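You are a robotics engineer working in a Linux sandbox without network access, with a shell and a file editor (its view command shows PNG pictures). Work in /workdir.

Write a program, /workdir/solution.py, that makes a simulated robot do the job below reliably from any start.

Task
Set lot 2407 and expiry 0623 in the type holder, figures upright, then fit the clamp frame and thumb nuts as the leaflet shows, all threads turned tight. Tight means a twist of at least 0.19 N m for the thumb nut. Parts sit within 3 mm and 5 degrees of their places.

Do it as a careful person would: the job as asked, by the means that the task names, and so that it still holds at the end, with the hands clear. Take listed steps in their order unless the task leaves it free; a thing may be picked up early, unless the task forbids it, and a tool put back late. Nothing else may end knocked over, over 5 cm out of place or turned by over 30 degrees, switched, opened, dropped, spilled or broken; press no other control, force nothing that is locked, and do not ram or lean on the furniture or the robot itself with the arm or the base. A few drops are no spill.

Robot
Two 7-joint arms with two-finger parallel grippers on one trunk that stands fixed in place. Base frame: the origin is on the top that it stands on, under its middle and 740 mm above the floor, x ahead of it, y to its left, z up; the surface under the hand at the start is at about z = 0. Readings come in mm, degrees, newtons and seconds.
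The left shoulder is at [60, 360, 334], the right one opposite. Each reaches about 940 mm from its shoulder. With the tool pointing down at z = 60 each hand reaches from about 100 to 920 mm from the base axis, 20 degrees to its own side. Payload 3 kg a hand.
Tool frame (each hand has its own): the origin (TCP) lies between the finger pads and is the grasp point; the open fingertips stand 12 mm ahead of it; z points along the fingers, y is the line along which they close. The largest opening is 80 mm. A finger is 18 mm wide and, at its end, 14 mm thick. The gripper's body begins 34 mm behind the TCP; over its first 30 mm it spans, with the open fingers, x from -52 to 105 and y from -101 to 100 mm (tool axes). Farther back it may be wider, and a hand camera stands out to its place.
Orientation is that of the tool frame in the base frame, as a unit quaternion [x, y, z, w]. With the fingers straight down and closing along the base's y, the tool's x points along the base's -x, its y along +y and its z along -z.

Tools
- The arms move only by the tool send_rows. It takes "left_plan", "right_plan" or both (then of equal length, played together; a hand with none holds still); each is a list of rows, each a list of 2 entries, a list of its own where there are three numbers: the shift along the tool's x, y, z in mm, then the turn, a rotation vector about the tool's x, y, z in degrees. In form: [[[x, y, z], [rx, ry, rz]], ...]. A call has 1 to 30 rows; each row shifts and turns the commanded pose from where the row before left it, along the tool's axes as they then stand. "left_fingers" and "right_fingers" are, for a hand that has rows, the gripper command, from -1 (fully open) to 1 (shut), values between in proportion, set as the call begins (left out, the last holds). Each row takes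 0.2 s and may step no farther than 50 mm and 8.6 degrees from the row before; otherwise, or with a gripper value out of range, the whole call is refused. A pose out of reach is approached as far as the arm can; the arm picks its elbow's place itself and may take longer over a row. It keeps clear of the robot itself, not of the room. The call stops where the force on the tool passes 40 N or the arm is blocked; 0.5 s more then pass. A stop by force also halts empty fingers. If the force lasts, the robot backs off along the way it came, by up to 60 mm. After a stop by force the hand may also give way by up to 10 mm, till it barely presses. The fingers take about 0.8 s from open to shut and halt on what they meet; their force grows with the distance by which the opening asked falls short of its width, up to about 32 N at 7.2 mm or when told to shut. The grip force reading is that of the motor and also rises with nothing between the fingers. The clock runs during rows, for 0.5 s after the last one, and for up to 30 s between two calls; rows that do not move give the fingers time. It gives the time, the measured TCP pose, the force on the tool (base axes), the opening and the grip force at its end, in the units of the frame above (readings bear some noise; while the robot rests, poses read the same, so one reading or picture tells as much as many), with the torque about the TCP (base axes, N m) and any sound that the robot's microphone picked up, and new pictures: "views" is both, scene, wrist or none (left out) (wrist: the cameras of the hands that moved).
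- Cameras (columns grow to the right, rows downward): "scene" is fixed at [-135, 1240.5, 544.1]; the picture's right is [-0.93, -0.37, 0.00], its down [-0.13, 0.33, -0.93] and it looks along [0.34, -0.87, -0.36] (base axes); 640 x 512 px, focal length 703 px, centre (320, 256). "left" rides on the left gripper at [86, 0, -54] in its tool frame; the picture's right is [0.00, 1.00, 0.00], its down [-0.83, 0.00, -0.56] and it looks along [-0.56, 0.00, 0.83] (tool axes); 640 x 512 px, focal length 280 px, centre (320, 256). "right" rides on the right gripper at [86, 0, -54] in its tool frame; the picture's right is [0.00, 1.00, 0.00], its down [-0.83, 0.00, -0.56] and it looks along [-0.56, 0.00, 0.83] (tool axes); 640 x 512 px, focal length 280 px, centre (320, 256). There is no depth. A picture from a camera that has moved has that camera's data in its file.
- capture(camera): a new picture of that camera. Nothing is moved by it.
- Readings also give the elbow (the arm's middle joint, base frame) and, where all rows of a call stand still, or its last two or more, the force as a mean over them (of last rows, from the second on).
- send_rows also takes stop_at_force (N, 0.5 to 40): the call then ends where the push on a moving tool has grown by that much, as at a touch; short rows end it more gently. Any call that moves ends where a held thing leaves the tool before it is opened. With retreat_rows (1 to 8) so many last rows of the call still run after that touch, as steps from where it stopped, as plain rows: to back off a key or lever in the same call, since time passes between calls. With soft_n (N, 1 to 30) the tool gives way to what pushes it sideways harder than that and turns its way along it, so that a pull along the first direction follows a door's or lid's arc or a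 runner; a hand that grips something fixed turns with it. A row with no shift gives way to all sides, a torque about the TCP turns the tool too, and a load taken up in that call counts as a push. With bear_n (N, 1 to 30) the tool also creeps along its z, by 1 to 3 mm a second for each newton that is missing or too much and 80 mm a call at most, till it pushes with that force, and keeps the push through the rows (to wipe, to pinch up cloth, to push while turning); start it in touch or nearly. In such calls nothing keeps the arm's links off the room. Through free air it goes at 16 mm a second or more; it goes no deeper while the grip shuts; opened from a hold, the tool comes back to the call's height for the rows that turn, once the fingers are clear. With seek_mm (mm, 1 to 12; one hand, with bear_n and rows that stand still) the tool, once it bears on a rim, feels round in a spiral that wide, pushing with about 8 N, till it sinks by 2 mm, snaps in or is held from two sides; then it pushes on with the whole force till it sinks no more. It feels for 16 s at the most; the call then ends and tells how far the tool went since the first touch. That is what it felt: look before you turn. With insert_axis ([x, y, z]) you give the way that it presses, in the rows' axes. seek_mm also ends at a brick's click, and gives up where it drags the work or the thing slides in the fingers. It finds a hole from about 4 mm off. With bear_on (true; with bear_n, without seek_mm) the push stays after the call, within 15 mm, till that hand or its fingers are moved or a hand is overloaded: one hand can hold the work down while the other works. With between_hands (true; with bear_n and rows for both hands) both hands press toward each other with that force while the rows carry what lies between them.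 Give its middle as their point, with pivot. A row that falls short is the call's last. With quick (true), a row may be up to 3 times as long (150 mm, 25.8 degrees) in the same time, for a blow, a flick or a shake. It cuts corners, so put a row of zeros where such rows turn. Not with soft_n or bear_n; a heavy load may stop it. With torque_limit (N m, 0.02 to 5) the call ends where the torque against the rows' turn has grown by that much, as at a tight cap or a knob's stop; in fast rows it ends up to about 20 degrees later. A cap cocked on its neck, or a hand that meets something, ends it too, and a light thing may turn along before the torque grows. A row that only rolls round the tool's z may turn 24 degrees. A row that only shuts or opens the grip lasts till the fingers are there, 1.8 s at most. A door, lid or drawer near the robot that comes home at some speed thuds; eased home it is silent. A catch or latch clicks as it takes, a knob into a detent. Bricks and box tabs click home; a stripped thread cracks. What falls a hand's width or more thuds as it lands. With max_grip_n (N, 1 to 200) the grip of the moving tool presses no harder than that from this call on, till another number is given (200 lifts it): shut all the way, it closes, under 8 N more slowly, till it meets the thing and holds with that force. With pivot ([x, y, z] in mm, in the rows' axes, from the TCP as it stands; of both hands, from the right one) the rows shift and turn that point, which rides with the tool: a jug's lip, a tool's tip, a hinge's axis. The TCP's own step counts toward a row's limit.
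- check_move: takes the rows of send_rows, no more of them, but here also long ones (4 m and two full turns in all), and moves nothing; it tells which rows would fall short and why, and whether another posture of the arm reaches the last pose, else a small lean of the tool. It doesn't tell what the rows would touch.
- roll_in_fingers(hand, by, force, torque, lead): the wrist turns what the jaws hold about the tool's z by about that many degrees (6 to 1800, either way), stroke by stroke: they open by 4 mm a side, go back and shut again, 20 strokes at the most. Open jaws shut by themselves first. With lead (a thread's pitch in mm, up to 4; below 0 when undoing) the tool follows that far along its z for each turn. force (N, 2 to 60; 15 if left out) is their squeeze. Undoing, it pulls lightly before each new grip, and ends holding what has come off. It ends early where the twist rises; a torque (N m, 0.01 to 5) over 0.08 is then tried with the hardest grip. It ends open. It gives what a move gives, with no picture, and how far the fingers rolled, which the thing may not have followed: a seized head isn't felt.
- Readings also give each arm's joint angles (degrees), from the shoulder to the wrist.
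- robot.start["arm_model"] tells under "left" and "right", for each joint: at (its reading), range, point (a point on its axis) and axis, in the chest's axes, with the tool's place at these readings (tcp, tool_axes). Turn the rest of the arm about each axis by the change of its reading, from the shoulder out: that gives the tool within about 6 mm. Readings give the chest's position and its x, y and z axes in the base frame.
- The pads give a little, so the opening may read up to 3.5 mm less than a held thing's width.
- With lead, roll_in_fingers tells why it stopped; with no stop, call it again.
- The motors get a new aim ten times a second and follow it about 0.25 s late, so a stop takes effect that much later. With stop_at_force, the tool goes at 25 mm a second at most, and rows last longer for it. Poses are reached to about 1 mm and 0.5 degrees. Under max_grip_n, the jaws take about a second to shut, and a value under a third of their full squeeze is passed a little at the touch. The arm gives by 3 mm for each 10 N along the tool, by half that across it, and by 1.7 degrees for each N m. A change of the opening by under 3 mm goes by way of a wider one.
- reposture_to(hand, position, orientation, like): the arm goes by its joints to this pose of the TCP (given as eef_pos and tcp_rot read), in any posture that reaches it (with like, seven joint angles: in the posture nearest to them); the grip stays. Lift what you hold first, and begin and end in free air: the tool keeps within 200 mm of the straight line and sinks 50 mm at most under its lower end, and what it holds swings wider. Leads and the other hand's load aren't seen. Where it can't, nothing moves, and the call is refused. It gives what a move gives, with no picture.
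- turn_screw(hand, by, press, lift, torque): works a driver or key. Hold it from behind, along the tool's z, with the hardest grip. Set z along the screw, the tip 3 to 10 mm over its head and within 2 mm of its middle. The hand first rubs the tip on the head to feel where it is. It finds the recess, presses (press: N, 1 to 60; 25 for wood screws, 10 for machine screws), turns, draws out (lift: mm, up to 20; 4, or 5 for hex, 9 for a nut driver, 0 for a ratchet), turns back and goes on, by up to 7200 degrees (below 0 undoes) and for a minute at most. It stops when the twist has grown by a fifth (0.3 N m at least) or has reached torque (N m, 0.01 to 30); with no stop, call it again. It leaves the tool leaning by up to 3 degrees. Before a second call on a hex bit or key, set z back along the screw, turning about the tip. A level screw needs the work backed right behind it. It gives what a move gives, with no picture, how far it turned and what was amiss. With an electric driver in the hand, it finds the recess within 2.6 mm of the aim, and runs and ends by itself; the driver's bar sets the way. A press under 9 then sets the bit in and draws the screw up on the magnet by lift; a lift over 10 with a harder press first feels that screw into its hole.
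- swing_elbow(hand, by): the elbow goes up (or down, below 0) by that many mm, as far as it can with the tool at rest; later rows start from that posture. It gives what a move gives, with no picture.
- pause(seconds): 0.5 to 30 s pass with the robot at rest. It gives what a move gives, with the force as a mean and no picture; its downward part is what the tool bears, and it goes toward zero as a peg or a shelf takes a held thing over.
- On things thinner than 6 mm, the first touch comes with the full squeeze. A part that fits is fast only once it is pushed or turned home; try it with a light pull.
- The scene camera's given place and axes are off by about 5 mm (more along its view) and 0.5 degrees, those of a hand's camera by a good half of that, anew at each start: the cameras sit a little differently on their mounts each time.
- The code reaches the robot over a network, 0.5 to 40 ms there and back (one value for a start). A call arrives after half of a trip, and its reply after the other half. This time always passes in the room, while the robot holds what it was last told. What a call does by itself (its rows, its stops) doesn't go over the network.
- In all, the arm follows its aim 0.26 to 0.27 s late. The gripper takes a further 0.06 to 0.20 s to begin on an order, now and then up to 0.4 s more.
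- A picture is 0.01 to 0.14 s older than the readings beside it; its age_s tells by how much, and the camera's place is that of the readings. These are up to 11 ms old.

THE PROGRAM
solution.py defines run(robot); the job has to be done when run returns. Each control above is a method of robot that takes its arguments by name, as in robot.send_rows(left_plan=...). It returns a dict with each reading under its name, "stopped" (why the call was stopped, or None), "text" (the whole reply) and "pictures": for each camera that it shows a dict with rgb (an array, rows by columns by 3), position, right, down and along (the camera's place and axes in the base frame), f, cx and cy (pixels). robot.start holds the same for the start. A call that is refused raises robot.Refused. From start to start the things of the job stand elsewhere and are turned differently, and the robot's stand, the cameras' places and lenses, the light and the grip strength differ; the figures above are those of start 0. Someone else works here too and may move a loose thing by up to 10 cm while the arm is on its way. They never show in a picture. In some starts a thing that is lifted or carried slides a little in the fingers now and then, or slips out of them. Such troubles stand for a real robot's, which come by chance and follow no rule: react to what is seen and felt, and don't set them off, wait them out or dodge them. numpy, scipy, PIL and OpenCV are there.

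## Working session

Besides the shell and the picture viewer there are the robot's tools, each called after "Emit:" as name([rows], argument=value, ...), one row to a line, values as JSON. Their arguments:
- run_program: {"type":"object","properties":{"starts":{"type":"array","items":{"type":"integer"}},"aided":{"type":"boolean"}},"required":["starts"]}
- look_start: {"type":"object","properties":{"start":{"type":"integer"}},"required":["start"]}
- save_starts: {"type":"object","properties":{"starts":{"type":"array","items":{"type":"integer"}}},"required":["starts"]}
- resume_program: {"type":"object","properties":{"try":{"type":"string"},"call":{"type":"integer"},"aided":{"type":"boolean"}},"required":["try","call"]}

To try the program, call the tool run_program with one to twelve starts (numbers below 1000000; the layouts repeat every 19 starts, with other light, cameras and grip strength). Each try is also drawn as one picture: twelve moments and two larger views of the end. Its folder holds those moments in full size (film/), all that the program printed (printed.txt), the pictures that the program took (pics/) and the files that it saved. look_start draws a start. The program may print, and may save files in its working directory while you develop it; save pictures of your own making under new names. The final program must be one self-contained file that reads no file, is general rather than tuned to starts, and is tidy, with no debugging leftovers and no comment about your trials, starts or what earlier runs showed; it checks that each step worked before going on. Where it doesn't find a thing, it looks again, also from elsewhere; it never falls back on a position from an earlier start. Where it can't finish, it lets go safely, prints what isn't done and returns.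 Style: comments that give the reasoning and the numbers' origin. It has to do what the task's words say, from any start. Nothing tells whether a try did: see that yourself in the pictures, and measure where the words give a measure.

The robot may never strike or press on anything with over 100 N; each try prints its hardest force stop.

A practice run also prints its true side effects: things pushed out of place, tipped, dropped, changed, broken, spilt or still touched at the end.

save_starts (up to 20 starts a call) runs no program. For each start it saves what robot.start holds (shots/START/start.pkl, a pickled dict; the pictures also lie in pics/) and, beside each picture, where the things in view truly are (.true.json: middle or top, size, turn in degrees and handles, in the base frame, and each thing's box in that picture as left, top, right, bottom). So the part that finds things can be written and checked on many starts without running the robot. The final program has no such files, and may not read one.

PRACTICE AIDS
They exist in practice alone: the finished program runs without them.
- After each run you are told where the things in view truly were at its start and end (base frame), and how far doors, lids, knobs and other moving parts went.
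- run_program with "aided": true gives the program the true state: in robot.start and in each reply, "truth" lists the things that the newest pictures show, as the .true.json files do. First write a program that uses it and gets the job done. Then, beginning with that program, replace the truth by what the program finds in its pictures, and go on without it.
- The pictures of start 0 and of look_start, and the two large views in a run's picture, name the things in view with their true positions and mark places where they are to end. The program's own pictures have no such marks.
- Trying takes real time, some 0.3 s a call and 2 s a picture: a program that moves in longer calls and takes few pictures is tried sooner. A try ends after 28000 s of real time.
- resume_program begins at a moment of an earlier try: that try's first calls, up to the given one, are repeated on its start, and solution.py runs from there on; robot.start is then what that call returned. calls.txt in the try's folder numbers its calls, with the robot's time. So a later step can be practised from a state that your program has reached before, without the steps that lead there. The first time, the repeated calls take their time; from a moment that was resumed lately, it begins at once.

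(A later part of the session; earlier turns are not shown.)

```bash
cd /workdir; cat src/30_view.py src/35_parts.py src/40_finding.py
```

```text
# ---------------------------------------------------------------------------
# Pictures from the hand cameras.
# ---------------------------------------------------------------------------

# The data sheet's camera mount; its axes are the picture's right, down and viewing direction.
NOMINAL_MOUNT = Pose((86, 0, -54), rot(1, -34.2) @ rot(2, 90))

BRASS_WARMTH = 0.125  # (red - blue) / (red + blue): grey is 0, paper 0.06, brass 0.22 to 0.3
BRASS_REDNESS = 0.43  # (red - green) / (red - blue): brass is 0.24 to 0.39, wood over 0.47


class View:
    """One picture. Its camera rides on the tool pose by `mounts`, so a later calibration counts."""

    def __init__(self, picture, hand, tool, opening, mounts):
        self.rgb, self.f = picture['rgb'], picture['f']
        self.centre = vec(picture['cx'], picture['cy']) - 0.5  # to pixel indices
        self.hand, self.tool, self.opening, self.mounts = hand, tool, opening, mounts
        self.layers = {}

    @property
    def camera(self):
        return self.tool @ self.mounts[self.hand]

    def project(self, points, camera=None):
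        camera = camera or self.camera
        local = (np.asarray(points, float) - camera.p) @ camera.R
        return self.centre + self.f * local[..., :2] / np.maximum(local[..., 2:], 1.0)

    def rays(self, pixels):
        xy = (np.asarray(pixels, float) - self.centre) / self.f
        return unit(np.concatenate([xy, np.ones_like(xy[..., :1])], -1)) @ self.camera.R.T

    def on_level(self, pixels, z):
        """Where the sight lines of pixels meet the level z."""
        d, eye = self.rays(pixels), self.camera.p
        return eye + d * (z - eye[2]) / np.minimum(d[..., 2:], -1e-3)

    def layer(self, name):
        """'free' (not hidden by the gripper), 'grey', or how 'brass' or 'blue' each pixel is."""
        if not self.layers:
            free = np.zeros(self.rgb.shape[:2], np.uint8)
            free[4:-32, 4:-4] = 1  # the palm shows along the lower edge
            fingers = hand_boxes(self.opening).at(self.tool).corners().reshape(-1, 8, 3)[-6:]
            hidden = np.zeros_like(free)
            for corners in fingers:
                cv2.fillConvexPoly(hidden, cv2.convexHull(self.project(corners).astype(np.int32)), 1)
            free[cv2.dilate(hidden, np.ones((5, 5))) > 0] = 0
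            # Most of any picture is grey table or steel, which gives the colour cast and exposure.
            rgb = cv2.GaussianBlur(self.rgb.astype(np.float32), (0, 0), 0.7) + 1
            some = rgb[::4, ::4][free[::4, ::4] > 0]
            rgb /= np.median(some / some.mean(1, keepdims=True), 0) * np.median(some.mean(1))
            r, g, b = np.moveaxis(rgb, -1, 0)
            warmth = (r - b) / (r + b + 0.15)
            brass = (warmth > BRASS_WARMTH) & (r - g < BRASS_REDNESS * (r - b))
            # Closing and filling make the black figure count with the brass round it.
            brass = cv2.morphologyEx(brass.astype(np.uint8), cv2.MORPH_CLOSE, np.ones((3, 3)))
            self.layers = {'free': free, 'grey': rgb.mean(2), 'warm': warmth, 'yellow': r - b,
                           'blue': b - r, 'brass': ndimage.binary_fill_holes(brass).astype(np.float32)}
        return self.layers[name]

    def sample(self, name, pixels):
        """A layer's values at pixel positions (..., 2); zero off the picture."""
        values = ndimage.map_coordinates(self.layer(name), pixels.reshape(-1, 2).T[::-1], order=int(name != 'free'))
        return values.reshape(pixels.shape[:-1])

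    def shows(self, points, pixels=None):
        pixels = self.project(points) if pixels is None else pixels
        return self.sample('free', pixels) > 0

    def disregard(self, boxes):
        """Marks the pixels that show these boxes, or the room beyond the table, as not free."""
        free = self.layer('free')
        rows, columns = (np.arange(1.5, n, 4) for n in free.shape)
        ends = self.on_level(np.stack(np.meshgrid(columns, rows), -1).reshape(-1, 2), 0)
        hidden = boxes.blocks(self.camera.p, ends) | (abs(ends[:, 0] - 340) > 360) | (abs(ends[:, 1]) > 700)
        free[np.kron(hidden.reshape(len(rows), -1), np.ones((4, 4), bool))] = 0


# ---------------------------------------------------------------------------
# The things of the job, each in its own frame. Sizes are measured on calibrated pictures.
# ---------------------------------------------------------------------------

# Holder: origin on the table under the middle of its block, x the way that upright figures
# point, LOT at +y. The labelled base plate reaches out towards the reader.
PLATE_TOP, POCKET_FLOOR, BLOCK_TOP, STUD_TOP = 8.0, 20.0, 32.0, 48.0
BLOCK_HALF, POCKET_HALF = vec(18, 133), vec(11.45, 7.45)
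POCKETS_Y = vec(72.5, 53.5, 34.5, 15.5, -15.5, -34.5, -53.5, -72.5)  # in reading order
STUDS_Y = vec(118, -118)

# Type: origin under the middle of its foot, with the axes that the holder has once it is set.
# From below: the foot's chamfer, the foot, the head. The black figure stands 2 mm proud of that.
TYPE = Boxes.spanning((-10.3, 10.3, -6.3, 6.3, 0, 1.8), (-10.9, 10.9, -6.9, 6.9, 1.8, 12), (-7.9, 7.9, -6.9, 6.9, 12, 26))
TYPE_FACE = Boxes.spanning((-7.9, 7.9, -6.9, 6.9, 25.9, 28))
TYPE_MIDDLE, FIGURE_Z = vec(0, 0, 13), 27.3

# Thumb nut: origin under its collar. The knurl is 26 mm across, with a flat top of 24 mm.
NUT = Boxes.spanning((-7, 7, -7, 7, 0, 7), (-12, 12, -12, 12, 7, 18))
NUT_HEIGHT, NUT_MIDDLE = 18.0, vec(0, 0, 12)

# Clamp frame: origin under its middle. Two rails and three bars leave a window for each group of heads.
FRAME_THICKNESS = 8.0
FRAME = Boxes.spanning(*((x0, x1, y0, y1, 0, FRAME_THICKNESS) for x0, x1, y0, y1 in (
    (-17.9, -8.9, -132.9, 132.9), (8.9, 17.9, -132.9, 132.9),
    (-8.9, 8.9, -132.9, -80.6), (-8.9, 8.9, -7.4, 7.4), (-8.9, 8.9, 80.6, 132.9))))

SHAPES = {'type': TYPE, 'nut': NUT, 'frame': FRAME}
MIDDLES = {'type': TYPE_MIDDLE, 'nut': NUT_MIDDLE, 'frame': vec(0, 0, FRAME_THICKNESS / 2)}

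HOLDER = Boxes.spanning((-52, 28, -148, 148, 0, PLATE_TOP), (-18, 18, -133, 133, 0, BLOCK_TOP),
                        *((-3, 3, y - 3, y + 3, 0, STUD_TOP) for y in STUDS_Y),
                        *((x - 6, x + 6, y - 6, y + 6, 0, 13) for x in (-42, 18) for y in (-138, 138)))  # screws
FULL_HOLDER = Boxes.spanning((-18, 18, -133, 133, 0, 40), (-8, 8, -80, 80, 0, 48), *((-13, 13, y - 13, y + 13, 0, 58) for y in STUDS_Y))
BOARD = Boxes.spanning((-48, 48, -98, 98, 0, 13))
BOARD_SOCKETS = list(product((-25, 25), range(-80, 81, 32)))
FRAME_REST = Boxes.spanning((-28, 28, -70, 70, 0, 5), (-28, 28, -70, -57, 0, 14), (-28, 28, 57, 70, 0, 14))
# The leaflet's origin is the middle of its lower edge; it is 420 by 297 mm and leans back by 27 degrees.
LEAFLET = Boxes.spanning((-2, 150, -213, 213, -70, 300)).at(Pose((0, 0, 0), rot(1, 27)))
# An arm's foot is round at the front (four boxes make an octagon) and wider behind.
ARM_BASES = Boxes.join([Boxes.spanning((-74, 74, -31, 31, 0, 45)).at(flat_pose(60, y, 0, yaw))
                        for y in (-360, 360) for yaw in (0, 45, 90, 135)]
                       + [Boxes.spanning((-100, 77, y - 98, y + 98, 0, 45)) for y in (-360, 360)])
# Heights at which a part can rest: table, plate or board socket, board, frame rest, pocket, block.
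LEVELS = vec(0, PLATE_TOP, 13, 14, POCKET_FLOOR, BLOCK_TOP)


# ---------------------------------------------------------------------------
# Finding the large things: a coarse match of a flat pattern, then a fit of their edges.
# ---------------------------------------------------------------------------

MAP_STEP = 2.0
MAP = np.stack(np.meshgrid(np.arange(-20, 720, MAP_STEP), np.arange(-720, 720, MAP_STEP), indexing='ij'), -1)


def at_height(xy, z):
    return np.concatenate([xy, np.full(xy.shape[:-1] + (1,), z)], -1)


def level_map(views, layer, z, grid=MAP):
    """The mean of a layer over the views, laid on the level z, and where any of them sees it."""
    total, count = np.zeros((2,) + grid.shape[:2], np.float32)
    for view in views:
        pixels = view.project(at_height(grid, z))
        seen = view.shows(None, pixels)
        total[seen] += view.sample(layer, pixels[seen])
        count += seen
    return total / np.maximum(count, 1), count > 0


def match_pattern(views, layer, z, patches, yaws, contrast):
    """(score, pose) where rectangles (x0, x1, y0, y1, value), painted in order, fit the level z best.

    The score is a normalised correlation that fades where the layer varies less than `contrast`.
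    """
    image, seen = level_map(views, layer, z)
    seen = seen.astype(np.float32)
    reach = np.abs(np.array(patches)[:, :4]).reshape(-1, 2, 2).max((0, 2))
    best = (-1.0, None)
    for yaw in yaws:
        half = np.ceil(abs(rot(2, yaw)[:2, :2]) @ reach / MAP_STEP)
        cells = np.stack(np.meshgrid(*(np.arange(-h, h + 1) for h in half), indexing='ij'), -1)
        x, y = np.moveaxis(MAP_STEP * cells @ rot(2, yaw)[:2, :2], -1, 0)
        pattern, used = np.zeros((2,) + x.shape, np.float32)
        for x0, x1, y0, y1, value in patches:
            inside = (x >= x0) & (x < x1) & (y >= y0) & (y < y1)
            pattern[inside], used[inside] = value, 1
        pattern = used * (pattern - pattern[used > 0].mean())
        n, a, aa, b, ab = (cv2.filter2D(m, -1, k, borderType=cv2.BORDER_CONSTANT) for m, k in (
            (seen, used), (image, used), (image ** 2, used), (seen, pattern), (image, pattern)))
        n = np.maximum(n, 1)
        spread = np.maximum(aa - a * a / n, 0) + contrast ** 2 * used.sum()
        score = (ab - a * b / n) / np.sqrt(spread * (pattern ** 2).sum())
        if score.max() > best[0]:
            best = (score.max(), flat_pose(*MAP[np.unravel_index(score.argmax(), score.shape)], 0, yaw))
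    return best


def rectangle_edges(centre, half, spacing, outward=1):
    """Rows of (point, direction along the edge, direction to its brighter side) round a level rectangle."""
    rows = []
    for (i, j), s in product(((0, 1), (1, 0)), (-1, 1)):
        for t in np.linspace(-1, 1, 1 + int(2 * half[j] / spacing)) * (half[j] - 2.5):
            across, along = np.eye(3)[i], np.eye(3)[j]
            rows.append([centre + s * half[i] * across + t * along, along, s * outward * across])
    return np.array(rows)


def find_edges(view, layer, pose, edges, reach, least):
    """Looks across each edge, up to `reach` mm, for the steepest rise of a layer.

    Returns the model points for which there is one, its pixel, and the edge's normal in the picture.
    """
    points = pose(edges[:, 0])
    pixels = view.project(points)
    along, across = (view.project(points + 0.1 * edges[:, k] @ pose.R.T) - pixels for k in (1, 2))
    normal = unit(along[:, ::-1] * (-1, 1))
    scale = 10 * (normal * across).sum(1)  # pixels per mm, signed
    normal *= np.sign(scale)[:, None]
    steps = np.linspace(-1, 1, 25) * np.maximum(reach * abs(scale), 2.0)[:, None]
    track = pixels[:, None] + steps[..., None] * normal[:, None]
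    rise = view.sample(layer, track + 0.5 * normal[:, None]) - view.sample(layer, track - 0.5 * normal[:, None])
    i, k = np.arange(len(rise)), rise[:, 1:-1].argmax(1) + 1
    before, peak, after = rise[i, k - 1], rise[i, k], rise[i, k + 1]
    offset = steps[i, k] + (steps[:, 1] - steps[:, 0]) * (before - after) / np.minimum(2 * (before + after - 2 * peak), -1e-6)
    good = (peak > least) & (peak >= np.maximum(before, after)) & view.shows(None, track).all(1)
    return edges[good, 0], (pixels + offset[:, None] * normal)[good], normal[good]


def robust_fit(misses, x, scale, rounds=4):
    """Gauss-Newton on residuals in pixels; those well over `scale` count little.

    The unknowns are in units of their plausible error, and are drawn towards zero accordingly.
    Neighbouring pixels err together, so each counts as if it were off by a whole pixel.
    """
    for _ in range(rounds):
        r = misses(x)
        J = np.stack([(misses(x + step) - r) / 1e-3 for step in 1e-3 * np.eye(len(x))], 1)
        weighted = J.T / (1 + (r / scale) ** 2)
        x = x - np.linalg.solve(weighted @ J + np.eye(len(x)), weighted @ r + x)
    return x


def fit_edges(views, layer, edges, pose, leeway, reaches, least, mount_of=None):
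    """Refines a pose, and the camera mount of one hand if asked, on a thing's edges.

    edges(view, pose) gives the edges to look for. leeway is how far the pose may plausibly be off
    (3 shifts, 3 turns). Returns the pose, the mount, and the share of the visible edge points that
    lie within 0.7 px of where they should.
    """
    first_mount = views[0].mounts.get(mount_of)

    def unpack(x):
        return pose.nudged(x[:6] * leeway), first_mount and first_mount.nudged(x[6:] * MOUNT_LEEWAY)

    def misses(x):
        thing, mount = unpack(x)
        return np.concatenate([((view.project(thing(points), mount and view.tool @ mount) - pixels) * normals).sum(1)
                               for view, (points, pixels, normals) in zip(views, found)])

    x = np.zeros(12 if mount_of else 6)
    for reach in reaches:
        thing, mount = unpack(x)
        if mount_of:
            views[0].mounts[mount_of] = mount
        sought = [edges(view, thing) for view in views]
        found = [find_edges(view, layer, thing, rows, reach, least) for view, rows in zip(views, sought)]
        x = robust_fit(misses, x, 0.3 * reach + 0.1)
    thing, mount = unpack(x)
    visible = sum(view.shows(thing(rows[:, 0])).sum() for view, rows in zip(views, sought))
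    return thing, mount, (abs(misses(x)) < 0.7).sum() / max(visible, 20)


MOUNT_LEEWAY = vec(3, 3, 3, 0.4, 0.4, 0.4)
POCKET_EDGES = np.concatenate([rectangle_edges(vec(0, y, BLOCK_TOP), POCKET_HALF, 4) for y in POCKETS_Y])
HOLDER_PATTERN = [(-17, 17, -105, 105, 1)] + [(-11, 11, y - 7, y + 7, 0) for y in POCKETS_Y]
BOARD_PATTERN = [(-56, 56, -106, 106, 0), (-48, 48, -98, 98, 1)] + [
    (x - 12, x + 12, y - 8, y + 8, 0.3) for x, y in BOARD_SOCKETS]
FRAME_PATTERN = [(-30, 30, -145, 145, 0), (-18, 18, -133, 133, 1), (-9, 9, -81, -7, 0), (-9, 9, 7, 81, 0)]
LEAFLET_PATTERN = [(-24, 24, -240, 240, 0), (0, 24, -210, 210, 1)]


def match_holder(view, yaws):
    return match_pattern([view], 'grey', BLOCK_TOP, HOLDER_PATTERN, yaws, 0.05)


def calibrate_camera(views, guess):
    """(holder pose, camera mount, quality) from one hand's views of the pockets.

    A mount can be 8 mm off the data sheet, enough for an edge fit to lock on to the wrong pocket
    wall. So it is first worked out roughly, from how the holder seems to shift between the views.
    """
    hand, mounts = views[0].hand, views[0].mounts
    mounts[hand] = NOMINAL_MOUNT
    slides, seeming = [], []
    for view in views:
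        score, pose = match_holder(view, guess.yaw + vec(-2, 0, 2))
        if score > 0.6 and norm(pose.p - guess.p) < 30:
            sight = pose((0, 0, BLOCK_TOP)) - view.camera.p
            slides.append(((np.eye(3) - np.outer(sight / sight[2], Z)) @ view.tool.R)[:2])
            seeming.append(pose.p[:2] - guess.p[:2])
    if not slides:
        return guess, NOMINAL_MOUNT, 0.0
    x = 8 * robust_fit(lambda x: (np.array(seeming) + 8 * (np.array(slides) @ x[2:] - x[:2])).ravel(), np.zeros(5), 4, 6)
    mounts[hand] = NOMINAL_MOUNT.shifted(x[2:])
    return fit_edges(views, 'grey', lambda view, pose: POCKET_EDGES, guess.shifted((*x[:2], 0)),
                     vec(5, 5, 0.01, 0.01, 0.01, 3), (6, 4, 3, 1.5, 1, 1), 0.02, hand)


def circle_edges(centre, radius, count, outward=1):
    a = np.linspace(0, 2 * np.pi, count, endpoint=False)
    radial = np.stack([np.cos(a), np.sin(a), 0 * a], 1)
    return np.stack([centre + radius * radial, np.cross(Z, radial), outward * radial], 1)
```

```bash
cd /workdir; cat src/45_types.py src/48_nuts.py src/50_scene.py
```

```text
# ---------------------------------------------------------------------------
# Finding types by their brass outline, and reading their figures.
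# ---------------------------------------------------------------------------

def resting(shape, R, middle):
    """The pose of a shape that is turned by R and lies on z = 0 with `middle` over the origin."""
    return Pose(vec(*-(R @ middle)[:2], -(shape.corners() @ R[2]).min()), R)


# On its foot, on a wide side, on a narrow side (tipped 12 degrees on to the head's edge), on its head.
TYPE_RESTS = [resting(TYPE, R, TYPE_MIDDLE) for R in (np.eye(3), rot(0, 90), rot(1, 102), rot(0, 180))]


def outline_edges(shape, solids, alike):
    """For fit_edges: the edges that form a shape's outline, where that can be made out.

    It can't be behind `solids`, nor in line with the things that are coloured `alike`.
    """
    rows = []
    for c, h in zip(shape.c, shape.h):
        for k, a, b in product(range(3), (-1, 1), (-1, 1)):
            offset = np.roll(vec(0, a, b), k) * h
            rows += [(c + offset + t * (h[k] - 1.5) * np.eye(3)[k], np.eye(3)[k])
                     for t in np.linspace(-1, 1, 2 + int(min(h[k], 30)))]
    points, along = np.array(rows).transpose(1, 0, 2)

    def edges(view, pose):
        eye = pose.inverse()(view.camera.p)
        across = unit(np.cross(along, points - eye))
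        left, right = (shape.blocks(eye, eye + 3 * (points + s * 0.4 * across - eye)) for s in (1, -1))
        keep = left != right
        keep &= ~solids.blocks(view.camera.p, pose(points + 1.5 * unit(eye - points)))
        keep &= np.isinf(alike.grown(1).depth(view.camera.p, pose(points) - view.camera.p))
        return np.stack([points, along, np.where(left[:, None], across, -across)], 1)[keep]

    return edges


def paint(view, boxes, corner=(0, 0), size=None):
    """The pixels that boxes cover, in a picture or in a part of it."""
    mask = np.zeros(size or view.rgb.shape[:2], np.uint8)
    corners = boxes.corners().reshape(-1, 8, 3)
    for box in corners[((corners - view.camera.p) @ view.camera.R[:, 2]).min(1) > 10]:
        cv2.fillConvexPoly(mask, cv2.convexHull((16 * (view.project(box) - corner)).astype(np.int32)), 1, shift=4)
    return mask


def search_type(views, seeds, others):
    """Likely poses of a type whose middle is near one of the seeds (one for each height), best first.

    A pose scores for each brass pixel that it covers and loses for each other one. Small shifts only
    slide the outline across a picture, so one correlation tries them all.
    """
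    shifts = at_height(np.array(list(product(np.arange(-14, 15, 1.0), repeat=2))), 0)
    origin = seeds[0]
    places = (seeds[:, None] + shifts).reshape(-1, 3)
    crops = []
    for view in views:
        scale = float(view.f / ((origin - view.camera.p) @ view.camera.R[:, 2]))
        slides = view.project(places) - view.project(origin)
        half, slack = int(30 * scale), int(min(abs(slides).max(), 150)) + 2
        centre = view.project(origin).round()
        brass = view.layer('brass') > 0
        evidence = np.where(brass, 1.0, -1.0) * view.layer('free') * (1 - paint(view, others))
        evidence = np.pad(evidence, 1).astype(np.float32)
        crop = cv2.getRectSubPix(evidence, (2 * (half + slack) + 1,) * 2, tuple(centre + 1))
        crops.append((view, crop / scale, centre - half, 2 * half + 1, np.clip(slides.round().astype(int) + slack, 0, 2 * slack)))
    found = []
    for rest, yaw in product(TYPE_RESTS, range(0, 360, 10)):
        if yaw >= 180 and abs(rest.R[2, 2]) > 0.9:
            continue  # upright, it looks the same from both ends
        pose = flat_pose(0, 0, -rest(TYPE_MIDDLE)[2], yaw) @ rest
        score = 0
        for view, crop, corner, size, slides in crops:
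            mask = paint(view, TYPE.at(pose.shifted(origin)), corner, (size, size)).astype(np.float32)
            score = score + cv2.matchTemplate(crop, mask, cv2.TM_CCORR)[slides[:, 1], slides[:, 0]]
        found.append((score.max(), pose.shifted(places[score.argmax()])))
    return [pose for _, pose in sorted(found, key=lambda f: -f[0])]


def overlap(view, pose, solids, others):
    """(brass, all) pixels inside a type's visible outline, and the brass pixels in a 2.5 mm band round it."""
    shape, eye = TYPE.at(pose), view.camera.p
    pixels = np.argwhere(paint(view, shape.grown(2.5)) & view.layer('free'))[:, ::-1]
    rays, brass = view.rays(pixels), view.sample('brass', pixels) > 0
    depth, usable = shape.depth(eye, rays), np.isinf(others.grown(1).depth(eye, rays))
    inside = usable & (depth < solids.depth(eye, rays))
    # The figure is black, and in the shade the face round it is too dark to show its colour.
    face = TYPE_FACE.at(pose).depth(eye, rays)
    brass |= (face < depth + 0.1) & (view.sample('grey', pixels) < 0.6)
    return (inside & brass).sum(), inside.sum(), (usable & np.isinf(face) & np.isinf(depth) & brass).sum()


def refine_type(views, pose, leeway, solids, others, reaches=(2.5, 1.5, 1)):
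    """(quality, pose) after a fit of the outline. A true fit scores 0.8 to 0.95."""
    solids, others = solids.near(pose.p, 90), others.near(pose.p, 150)
    pose, _, on_edges = fit_edges(views, 'yellow', outline_edges(TYPE, solids, others), pose, leeway, reaches, 0.03)
    both, inside, around = np.sum([overlap(view, pose, solids, others) for view in views], 0)
    return 0.8 * both / max(inside + around, 60) + 0.2 * on_edges, pose


def fit_type(views, seeds, solids, others):
    """(quality, pose) of the type near the seeds, however it lies."""
    fits, tried = [], []
    for guess in search_type(views, seeds, others):
        # Turned half round its own axis, a type has the same outline.
        if any(guess.R[:, 2] @ t.R[:, 2] > 0.9 and abs(guess.R[:, 0] @ t.R[:, 0]) > 0.9 for t in tried):
            continue
        tried.append(guess)
        quality, pose = refine_type(views, guess, vec(3, 3, 1.5, 0.01, 0.01, 8), solids, others)
        # Upright and upside down can look alike in outline; a legible figure settles it.
        figure, _, likeness, _ = read_figure(views, pose)
        if TYPE.at(pose).corners()[:, 2].min() < -2.5:
            quality -= 0.2  # it would reach into the table
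        fits.append((quality + (0.3 * np.clip(likeness - 0.7, -0.2, 0.2) if figure else 0), quality, pose))
        if len(fits) == 6:
            break
    return max(fits, key=lambda fit: fit[0])[1:]


def ellipse(width, height, centre=0.0):
    return [(width * np.sin(a), centre + height * np.cos(a)) for a in np.linspace(0, 2 * np.pi, 17)]


# The figures' centre lines in mm (right, up), traced from the types; strokes are 1.7 mm wide.
STROKES = {
    '0': [ellipse(3.1, 5.5)],
    '1': [[(-1.8, 3.3), (0.7, 5.5), (0.7, -5.5)]],
    '2': [[(-3, 3.3), (-1.8, 4.9), (0, 5.5), (2, 4.8), (3.1, 2.8), (2.3, 0.8), (-2.9, -5.4), (3.1, -5.4)]],
    '3': [[(-2.8, 4.1), (-1.5, 5.1), (0, 5.4), (1.8, 4.6), (2.5, 2.9), (1.8, 1.1), (0, 0.3), (2, -0.6),
           (3, -2.6), (2.1, -4.6), (0, -5.4), (-2, -4.8), (-3.2, -3.8)]],
    '4': [[(1.7, -5.5), (1.7, 5.5), (-3.4, -2), (3.5, -2)]],
    '5': [[(2.6, 5.4), (-2.1, 5.4), (-2.5, 0.7), (-0.5, 1.4), (1.8, 0.5), (2.9, -1.9), (1.9, -4.4),
           (-0.5, -5.4), (-2.2, -5), (-3.1, -4.1)]],
    '6': [[(1.6, 5.6), (-0.6, 4.3), (-2.4, 1.8), (-3.2, -2)], ellipse(3.1, 3.1, -2.1)],
    '7': [[(-3.2, 5.4), (3.1, 5.4), (-1.2, -5.5)]],
    '8': [ellipse(2.5, 2.5, 3.1), ellipse(3.1, 3.1, -2.3)],
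}
HALF_TURN = Pose((0, 0, 0), rot(2, 180))


def read_figure(views, pose):
    """(figure, pose with x towards the figure's top, correlation, lead over the next best reading).

    The face is laid flat at 4 pixels a millimetre and matched with each figure, both ways up.
    """
    face = np.stack(np.meshgrid(np.arange(32, -33, -1), np.arange(26, -27, -1), indexing='ij'), -1) / 4
    points = pose(at_height(face, FIGURE_Z))
    scores, weights = {}, 0.0
    for view in views:
        sight = view.camera.p - points[32, 26]
        facing_us = unit(sight) @ pose.R[:, 2]
        if facing_us < 0.55 or not view.shows(points).all():
            continue
        image = view.sample('grey', view.project(points))
        pixel = norm(sight) / view.f  # mm
        weight = (facing_us / pixel) ** 2
        weights += weight
        for figure, lines in STROKES.items():
            pattern = np.ones((57, 45), np.float32)
            cv2.polylines(pattern, [np.int32(16 * (np.array(line) * (4, -4) + (22, 28))) for line in lines], False, 0, 7, shift=4)
            pattern = cv2.GaussianBlur(pattern, (0, 0), 4 * pixel)
            for way in (1, -1):
                fit = cv2.matchTemplate(image, pattern[::way, ::way].copy(), cv2.TM_CCOEFF_NORMED).max()
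                scores[figure, way] = scores.get((figure, way), 0) + weight * fit
    if not scores:
        return None, pose, 0.0, 0.0
    figure, way = max(scores, key=scores.get)
    rival = max(s for (f, w), s in scores.items() if f != figure or w != way and figure not in '08')
    return figure, pose if way > 0 else pose @ HALF_TURN, scores[figure, way] / weights, (scores[figure, way] - rival) / weights
# ---------------------------------------------------------------------------
# Finding thumb nuts. They are as grey as the table, so it is done by the direction of edges.
# ---------------------------------------------------------------------------

FINE_MAP = cv2.resize(MAP, None, fx=MAP_STEP, fy=MAP_STEP)


def roundness(field, order, radius):
    """How well a field of directions (complex; doubled angles for order 2) follows circles of a radius."""
    x, y = np.mgrid[-16:17, -16:17]
    weight = np.exp(-(np.hypot(x, y) - radius) ** 2 / 0.8)
    kernel = weight / weight.sum() * np.exp(1j * order * np.arctan2(y, x))
    return sum(cv2.filter2D(part(field).astype(np.float32), -1, part(kernel)) for part in (np.real, np.imag))


def nut_places(views, z=NUT_HEIGHT):
    """(score, place), best first, where the views show a dark hole in an even round face on the level z."""
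    total, count = np.zeros((2,) + FINE_MAP.shape[:2], np.float32)
    for view in views:
        grey, seen = level_map([view], 'grey', z, FINE_MAP)
        dx, dy = np.gradient(np.log(grey + 0.1))
        slope = (dx + 1j * dy) * cv2.erode(seen.astype(np.uint8), np.ones((3, 3)))
        strength = abs(slope) / (abs(slope) + 0.01)
        direction = slope / (abs(slope) + 1e-9)
        hole, rim = roundness(strength * direction, 1, 3.2), roundness(strength * direction ** 2, 2, 12.3)
        busy = roundness(abs(slope) / (abs(slope) + 0.05), 0, 8)
        whole = cv2.erode(seen.astype(np.uint8), np.ones((17, 17)))
        total += whole * (np.sqrt(np.maximum(hole, 0) * np.maximum(rim, 0)) - busy)
        count += whole
    score = total / (count + 0.2)
    peaks = (score > 0.2) & (score == cv2.dilate(score, np.ones((25, 25))))
    return sorted(zip(score[peaks], at_height(FINE_MAP[peaks], z)), key=lambda found: -found[0])


NUT_EDGES = np.concatenate([circle_edges(NUT_HEIGHT * Z, 3.2, 24), circle_edges(NUT_HEIGHT * Z, 12.1, 24, -1)])


def refine_nut(views, pose, leeway):
    """(quality, pose) after a fit of the hole's edge and of those parts of the rim that stand out."""
    pose, _, quality = fit_edges(views, 'grey', lambda view, pose: NUT_EDGES, pose, leeway, (2, 1.2, 0.8), 0.015)
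    return quality, pose
# ---------------------------------------------------------------------------
# What is where on the table.
# ---------------------------------------------------------------------------

NOTHING = Boxes.spanning((0, 1, 0, 1, -101, -100))
ON_ITS_LEVEL = vec(3, 3, 0.01, 0.01, 0.01, 5)  # leeway of a part that may only have slid
UPRIGHT_COSINE = 0.97
GOOD_FIT = {'type': 0.7, 'nut': 0.35, 'frame': 0.35}  # true fits score well above this


class Part:
    def __init__(self, kind, pose, figure=None):
        self.kind, self.pose, self.figure = kind, pose, figure
        self.placed = False  # in the holder, or a spare in its socket
        self.outings = 0  # how often it was moved only to make it easier to get at

    @property
    def middle(self):
        return self.pose(MIDDLES[self.kind])

    @property
    def upright(self):
        return self.pose.R[2, 2] > UPRIGHT_COSINE

    def boxes(self):
        return SHAPES[self.kind].at(self.pose)


def settled(kind, pose):
    """The pose, brought down or up to the level that the part is evidently resting on."""
    drops = LEVELS - SHAPES[kind].at(pose).corners()[:, 2].min()
    drop = drops[abs(drops).argmin()]
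    return pose.shifted(drop * Z) if abs(drop) < 2.5 else pose


class Scene:
    def __init__(self):
        # Until they are found, room is left for the wall and the leaflet along the back, and for low things anywhere.
        self.fixed = {'table': Boxes.spanning((-200, 900, -900, 900, -50, 0)),
                      'wall': Boxes.spanning((660, 800, -900, 900, 0, 900)),
                      'bases': ARM_BASES,
                      'leaflet': Boxes(LEAFLET.c, LEAFLET.R, LEAFLET.h * (1, 3, 1)).at(Pose((425, 0, 0))),
                      'unknown': Boxes.spanning((50, 600, -600, 600, 0, 50))}
        self.holder = self.board = None
        self.parts = []  # those that are not in a hand

    def room(self, without=None):
        return Boxes.join(list(self.fixed.values()) + [p.boxes() for p in self.parts if p is not without])

    def brass(self, without=None):
        return Boxes.join([NOTHING] + [p.boxes() for p in self.parts if p.kind == 'type' and p is not without])

    def solids(self, without=None):
        """What is known to be there, unlike the room that is merely left for the unknown."""
        return Boxes.join([boxes for name, boxes in self.fixed.items() if name not in ('unknown', 'corners')]
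                          + [p.boxes() for p in self.parts if p is not without])

    def loose(self, kind=None):
        return [p for p in self.parts if kind in (None, p.kind) and not p.placed]

    def prepare(self, view):
        """The leaflet pictures the same parts, so it is masked out of every view."""
        view.disregard(Boxes.join([self.fixed['leaflet'], ARM_BASES]))
        return view

    def find_leaflet(self, views):
        score, pose = match_pattern(views, 'warm', 0, LEAFLET_PATTERN, np.arange(-20, 21, 2), 0.01)
        if score > 0.6:
            self.fixed['leaflet'] = LEAFLET.at(pose)
        return score > 0.6

    def find_holder(self, views):
        # View by view: before calibration the views disagree by more than a pocket's wall.
        score, pose = max((match_holder(view, np.arange(-18, 19, 3)) for view in views), key=lambda found: found[0])
        if score > 0.7:
            self.holder = pose
        return score > 0.7

    def furnish(self):
        """The holder is screwed to the table, 455 mm from the wall. Other tools are kept in the far corners."""
        x, y = self.holder.p[:2]
        self.fixed['holder'] = HOLDER.at(self.holder)
        self.fixed['wall'] = Boxes.spanning((x + 455, 900, -900, 900, 0, 900))
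        self.fixed['corners'] = Boxes.spanning((x + 310, 900, y + 480, 900, 0, 40), (x + 270, 900, -900, y - 430, 0, 22))

    def is_complete(self):
        kinds = [part.kind for part in self.loose()]
        return kinds.count('type') >= len(CODE) and kinds.count('nut') >= 2 and 'frame' in kinds

    def find_board(self, views):
        score, pose = match_pattern(views, 'grey', 13, BOARD_PATTERN, np.arange(-20, 21, 2), 0.05)
        if score > 0.5:
            self.board, self.fixed['board'] = pose, BOARD.at(pose)

    def find_frame(self, views):
        for z in (14, 0, BLOCK_TOP):
            score, pose = match_pattern(views, 'blue', z + FRAME_THICKNESS, FRAME_PATTERN, np.arange(-90, 90, 4), 0.05)
            if score < 0.5:
                continue
            _, pose = self.refine('frame', views, pose.shifted(z * Z), ON_ITS_LEVEL, reaches=(6, 4, 2))
            quality, pose = self.refine('frame', views, pose, ON_ITS_LEVEL, reaches=(1,))
            if quality > GOOD_FIT['frame']:
                self.parts.append(Part('frame', pose))
                if z == 14:
                    self.fixed['rest'] = FRAME_REST.at(flat_pose(*pose.p[:2], 0, pose.yaw))
                return

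    def refine(self, kind, views, pose, leeway, without=None, reaches=(3, 2, 1, 0.7)):
        """(quality, pose) of a part of this kind that is thought to be at this pose."""
        solids = self.solids(without).near(pose.p, 200)
        if kind == 'type':
            return refine_type(views, pose, leeway, solids, self.brass(without), reaches)
        if kind == 'nut':
            return refine_nut(views, pose, leeway)
        pose, _, quality = fit_edges(views, 'blue', outline_edges(FRAME, solids, NOTHING), pose, leeway, reaches, 0.03)
        return quality, pose

    def confirm(self, part, views):
        """Corrects a part's pose from pictures. False if they don't show it there."""
        quality, pose = self.refine(part.kind, views, part.pose, ON_ITS_LEVEL, part)
        log('confirm', part.kind, part.figure, round(quality, 2), pose.p - part.pose.p, round(wrap(pose.yaw - part.pose.yaw), 1))
        if quality > GOOD_FIT[part.kind]:
            part.pose = pose
        return quality > GOOD_FIT[part.kind]

    def sits_at(self, part, goal, views):
        """Whether the pictures show a part down in its place. Sideways it is held there, but it could stand too high."""
        quality, pose = self.refine(part.kind, views, goal, vec(0.5, 0.5, 4, 1, 1, 0.5), part)
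        rise = (part.boxes().corners() - SHAPES[part.kind].at(pose).corners())[:, 2]
        log('sits', part.kind, part.figure, round(quality, 2), pose.p - goal.p, rotvec(pose.R @ goal.R.T), abs(rise).max().round(1))
        return quality > GOOD_FIT[part.kind] and abs(rise).max() < 2.5

    def update(self, views):
        """Forgets the loose parts that are plainly gone from their places, and adds what is new."""
        for part in self.loose():
            corners = part.boxes().corners()
            seeing = [view for view in views if view.shows(corners).mean() > 0.7
                      and not self.solids(part).blocks(view.camera.p, part.middle[None])[0]]
            if seeing and not self.confirm(part, seeing):
                self.parts.remove(part)
        if not any(part.kind == 'frame' for part in self.parts):
            self.find_frame(views)
        self.find_types(views)
        for part in self.loose('type'):
            if part.figure is None:
                self.refit(part, views)
        self.find_nuts(views)

    def find_spares(self, views):
        """The types in the board's sockets, where the board hides their feet."""
        for x, y in BOARD_SOCKETS if self.board else ():
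            pose = self.board @ Pose((x, y, 8))
            head = pose((0, 0, 22))
            seeing = [view for view in views if view.shows(head)]
            if seeing and np.mean([view.sample('brass', view.project(head)) for view in seeing]) > 0.7:
                quality, pose = self.refine('type', seeing, pose, ON_ITS_LEVEL)
                if quality > 0.6:
                    self.parts.append(Part('type', pose))
                    self.read(self.parts[-1], seeing)
                    self.parts[-1].placed = self.parts[-1].figure not in set(CODE)

    def find_types(self, views):
        """Adds a type for each patch of brass that no known one accounts for."""
        for view in reversed(views):
            dismissed = np.zeros(view.rgb.shape[:2], bool)
            while True:
                known = cv2.dilate(paint(view, self.brass()), np.ones((7, 7))) > 0
                fresh = (view.layer('brass') * view.layer('free') > 0) & ~known & ~dismissed
                depth = cv2.distanceTransform(fresh.astype(np.uint8), cv2.DIST_L2, 3)
                if depth.max() < 3.5:
                    break
                pixel = vec(*np.unravel_index(depth.argmax(), depth.shape)[::-1])
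                if not self.add_type(views, view, pixel, depth.max()):
                    labels = ndimage.label(fresh)[0]
                    dismissed |= labels == labels[int(pixel[1]), int(pixel[0])]
                rows, columns = np.ogrid[:fresh.shape[0], :fresh.shape[1]]
                dismissed |= np.hypot(columns - pixel[0], rows - pixel[1]) <= depth.max()

    def add_type(self, views, view, pixel, radius):
        seeds = np.array([view.on_level(pixel, z) for z in (13, 7, 10, *range(15, 50, 3))])
        if not 3 < radius * norm(seeds[0] - view.camera.p) / view.f < 22:
            return False
        seeds = seeds[self.solids().distance(seeds).min(1) < 14.5]
        seeing = [v for v in views if v is view or v.shows(seeds[0])]
        quality, pose = fit_type(seeing, seeds, self.solids(), self.brass())
        if quality < 0.7 and len(seeing) > 1:  # it may have been moved between the pictures
            seeing = [view]
            quality, pose = fit_type(seeing, seeds, self.solids(), self.brass())
        if quality < 0.65 or self.brass().distance(pose(TYPE_MIDDLE)).min() < 3:
            return False
        self.parts.append(Part('type', pose))
        self.settle_type(self.parts[-1], pose, seeing)
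        return True

    def refit(self, part, views):
        """Fits a type afresh: the brass of a neighbour that was not yet known may have spoilt the first fit."""
        seeing = [view for view in views if view.shows(part.middle)]
        if seeing:
            quality, pose = fit_type(seeing, part.middle + np.outer((0, -4, 4), Z), self.solids(part), self.brass(part))
            if quality > GOOD_FIT['type']:
                self.settle_type(part, pose, seeing)

    def settle_type(self, part, pose, views):
        part.pose = self.refine('type', views, settled('type', pose), ON_ITS_LEVEL, part, reaches=(1,))[1]
        self.read(part, views)

    @staticmethod
    def read(part, views):
        # True readings correlate by 0.87 or more and lead by 0.1 or more.
        figure, pose, likeness, lead = read_figure(views, part.pose)
        sure = likeness > 0.75 and lead > 0.04
        if sure:
            part.figure, part.pose = figure, pose
        return sure

    def find_nuts(self, views):
        for score, place in nut_places(views):
            if score > 0.3 and self.solids().distance(place - 6 * Z).min() > 5:
                quality, pose = refine_nut(views, Pose(place - NUT_HEIGHT * Z), vec(2, 2, 0.01, 0.01, 0.01, 0.01))
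                if quality > 0.3:
                    self.parts.append(Part('nut', pose))

    def crowding(self, part, spots):
        """How hard a part would be to get at in these places: for things round it, or the robot's own body."""
        low = self.room(part).above(1).distance(spots * (1, 1, 0) + 5 * Z).min(1)
        leaflet = self.fixed['leaflet'].distance(spots + 60 * Z).min(1)
        return (np.maximum(65 - low, 0) / 12 + np.maximum(150 - leaflet, 0) / 30
                + np.maximum(spots[:, 0] - 400, 0) / 60 + np.maximum(260 - spots[:, 0], 0) / 60)

    def free_spots(self, part, towards):
        """(extra cost, place) of clear places in the middle of the table, best first: roomy, and on a part's way."""
        spots = np.array(list(product(range(190, 481, 15), range(-420, 421, 15), (0.0,))))
        cost = self.crowding(part, spots) + (norm(spots - part.middle, axis=1) + norm(spots - towards, axis=1)) / 200
        cost[self.room(part).above(1).distance(spots + 5 * Z).min(1) < 32] = np.inf
        cost[self.fixed['leaflet'].distance(spots + 60 * Z).min(1) < 112] = np.inf
        cost[abs(spots[:, 1] - self.holder.p[1]) > 450] = np.inf  # the table ends some 650 mm from the holder
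        least, best = cost.min(), []
        while len(best) < 10 and np.isfinite(cost.min()):
            best.append((cost.min() - least, spots[cost.argmin()]))
            cost[norm(spots - best[-1][1], axis=1) < 50] = np.inf
        return best

    def on_block(self, part):
        x, y, z = self.holder.inverse()(part.middle)
        return abs(x) < BLOCK_HALF[0] + 5 and abs(y) < BLOCK_HALF[1] + 5 and z > POCKET_FLOOR + 5

    def pocket(self, slot):
        return self.holder @ Pose((0, POCKETS_Y[slot], POCKET_FLOOR))
```

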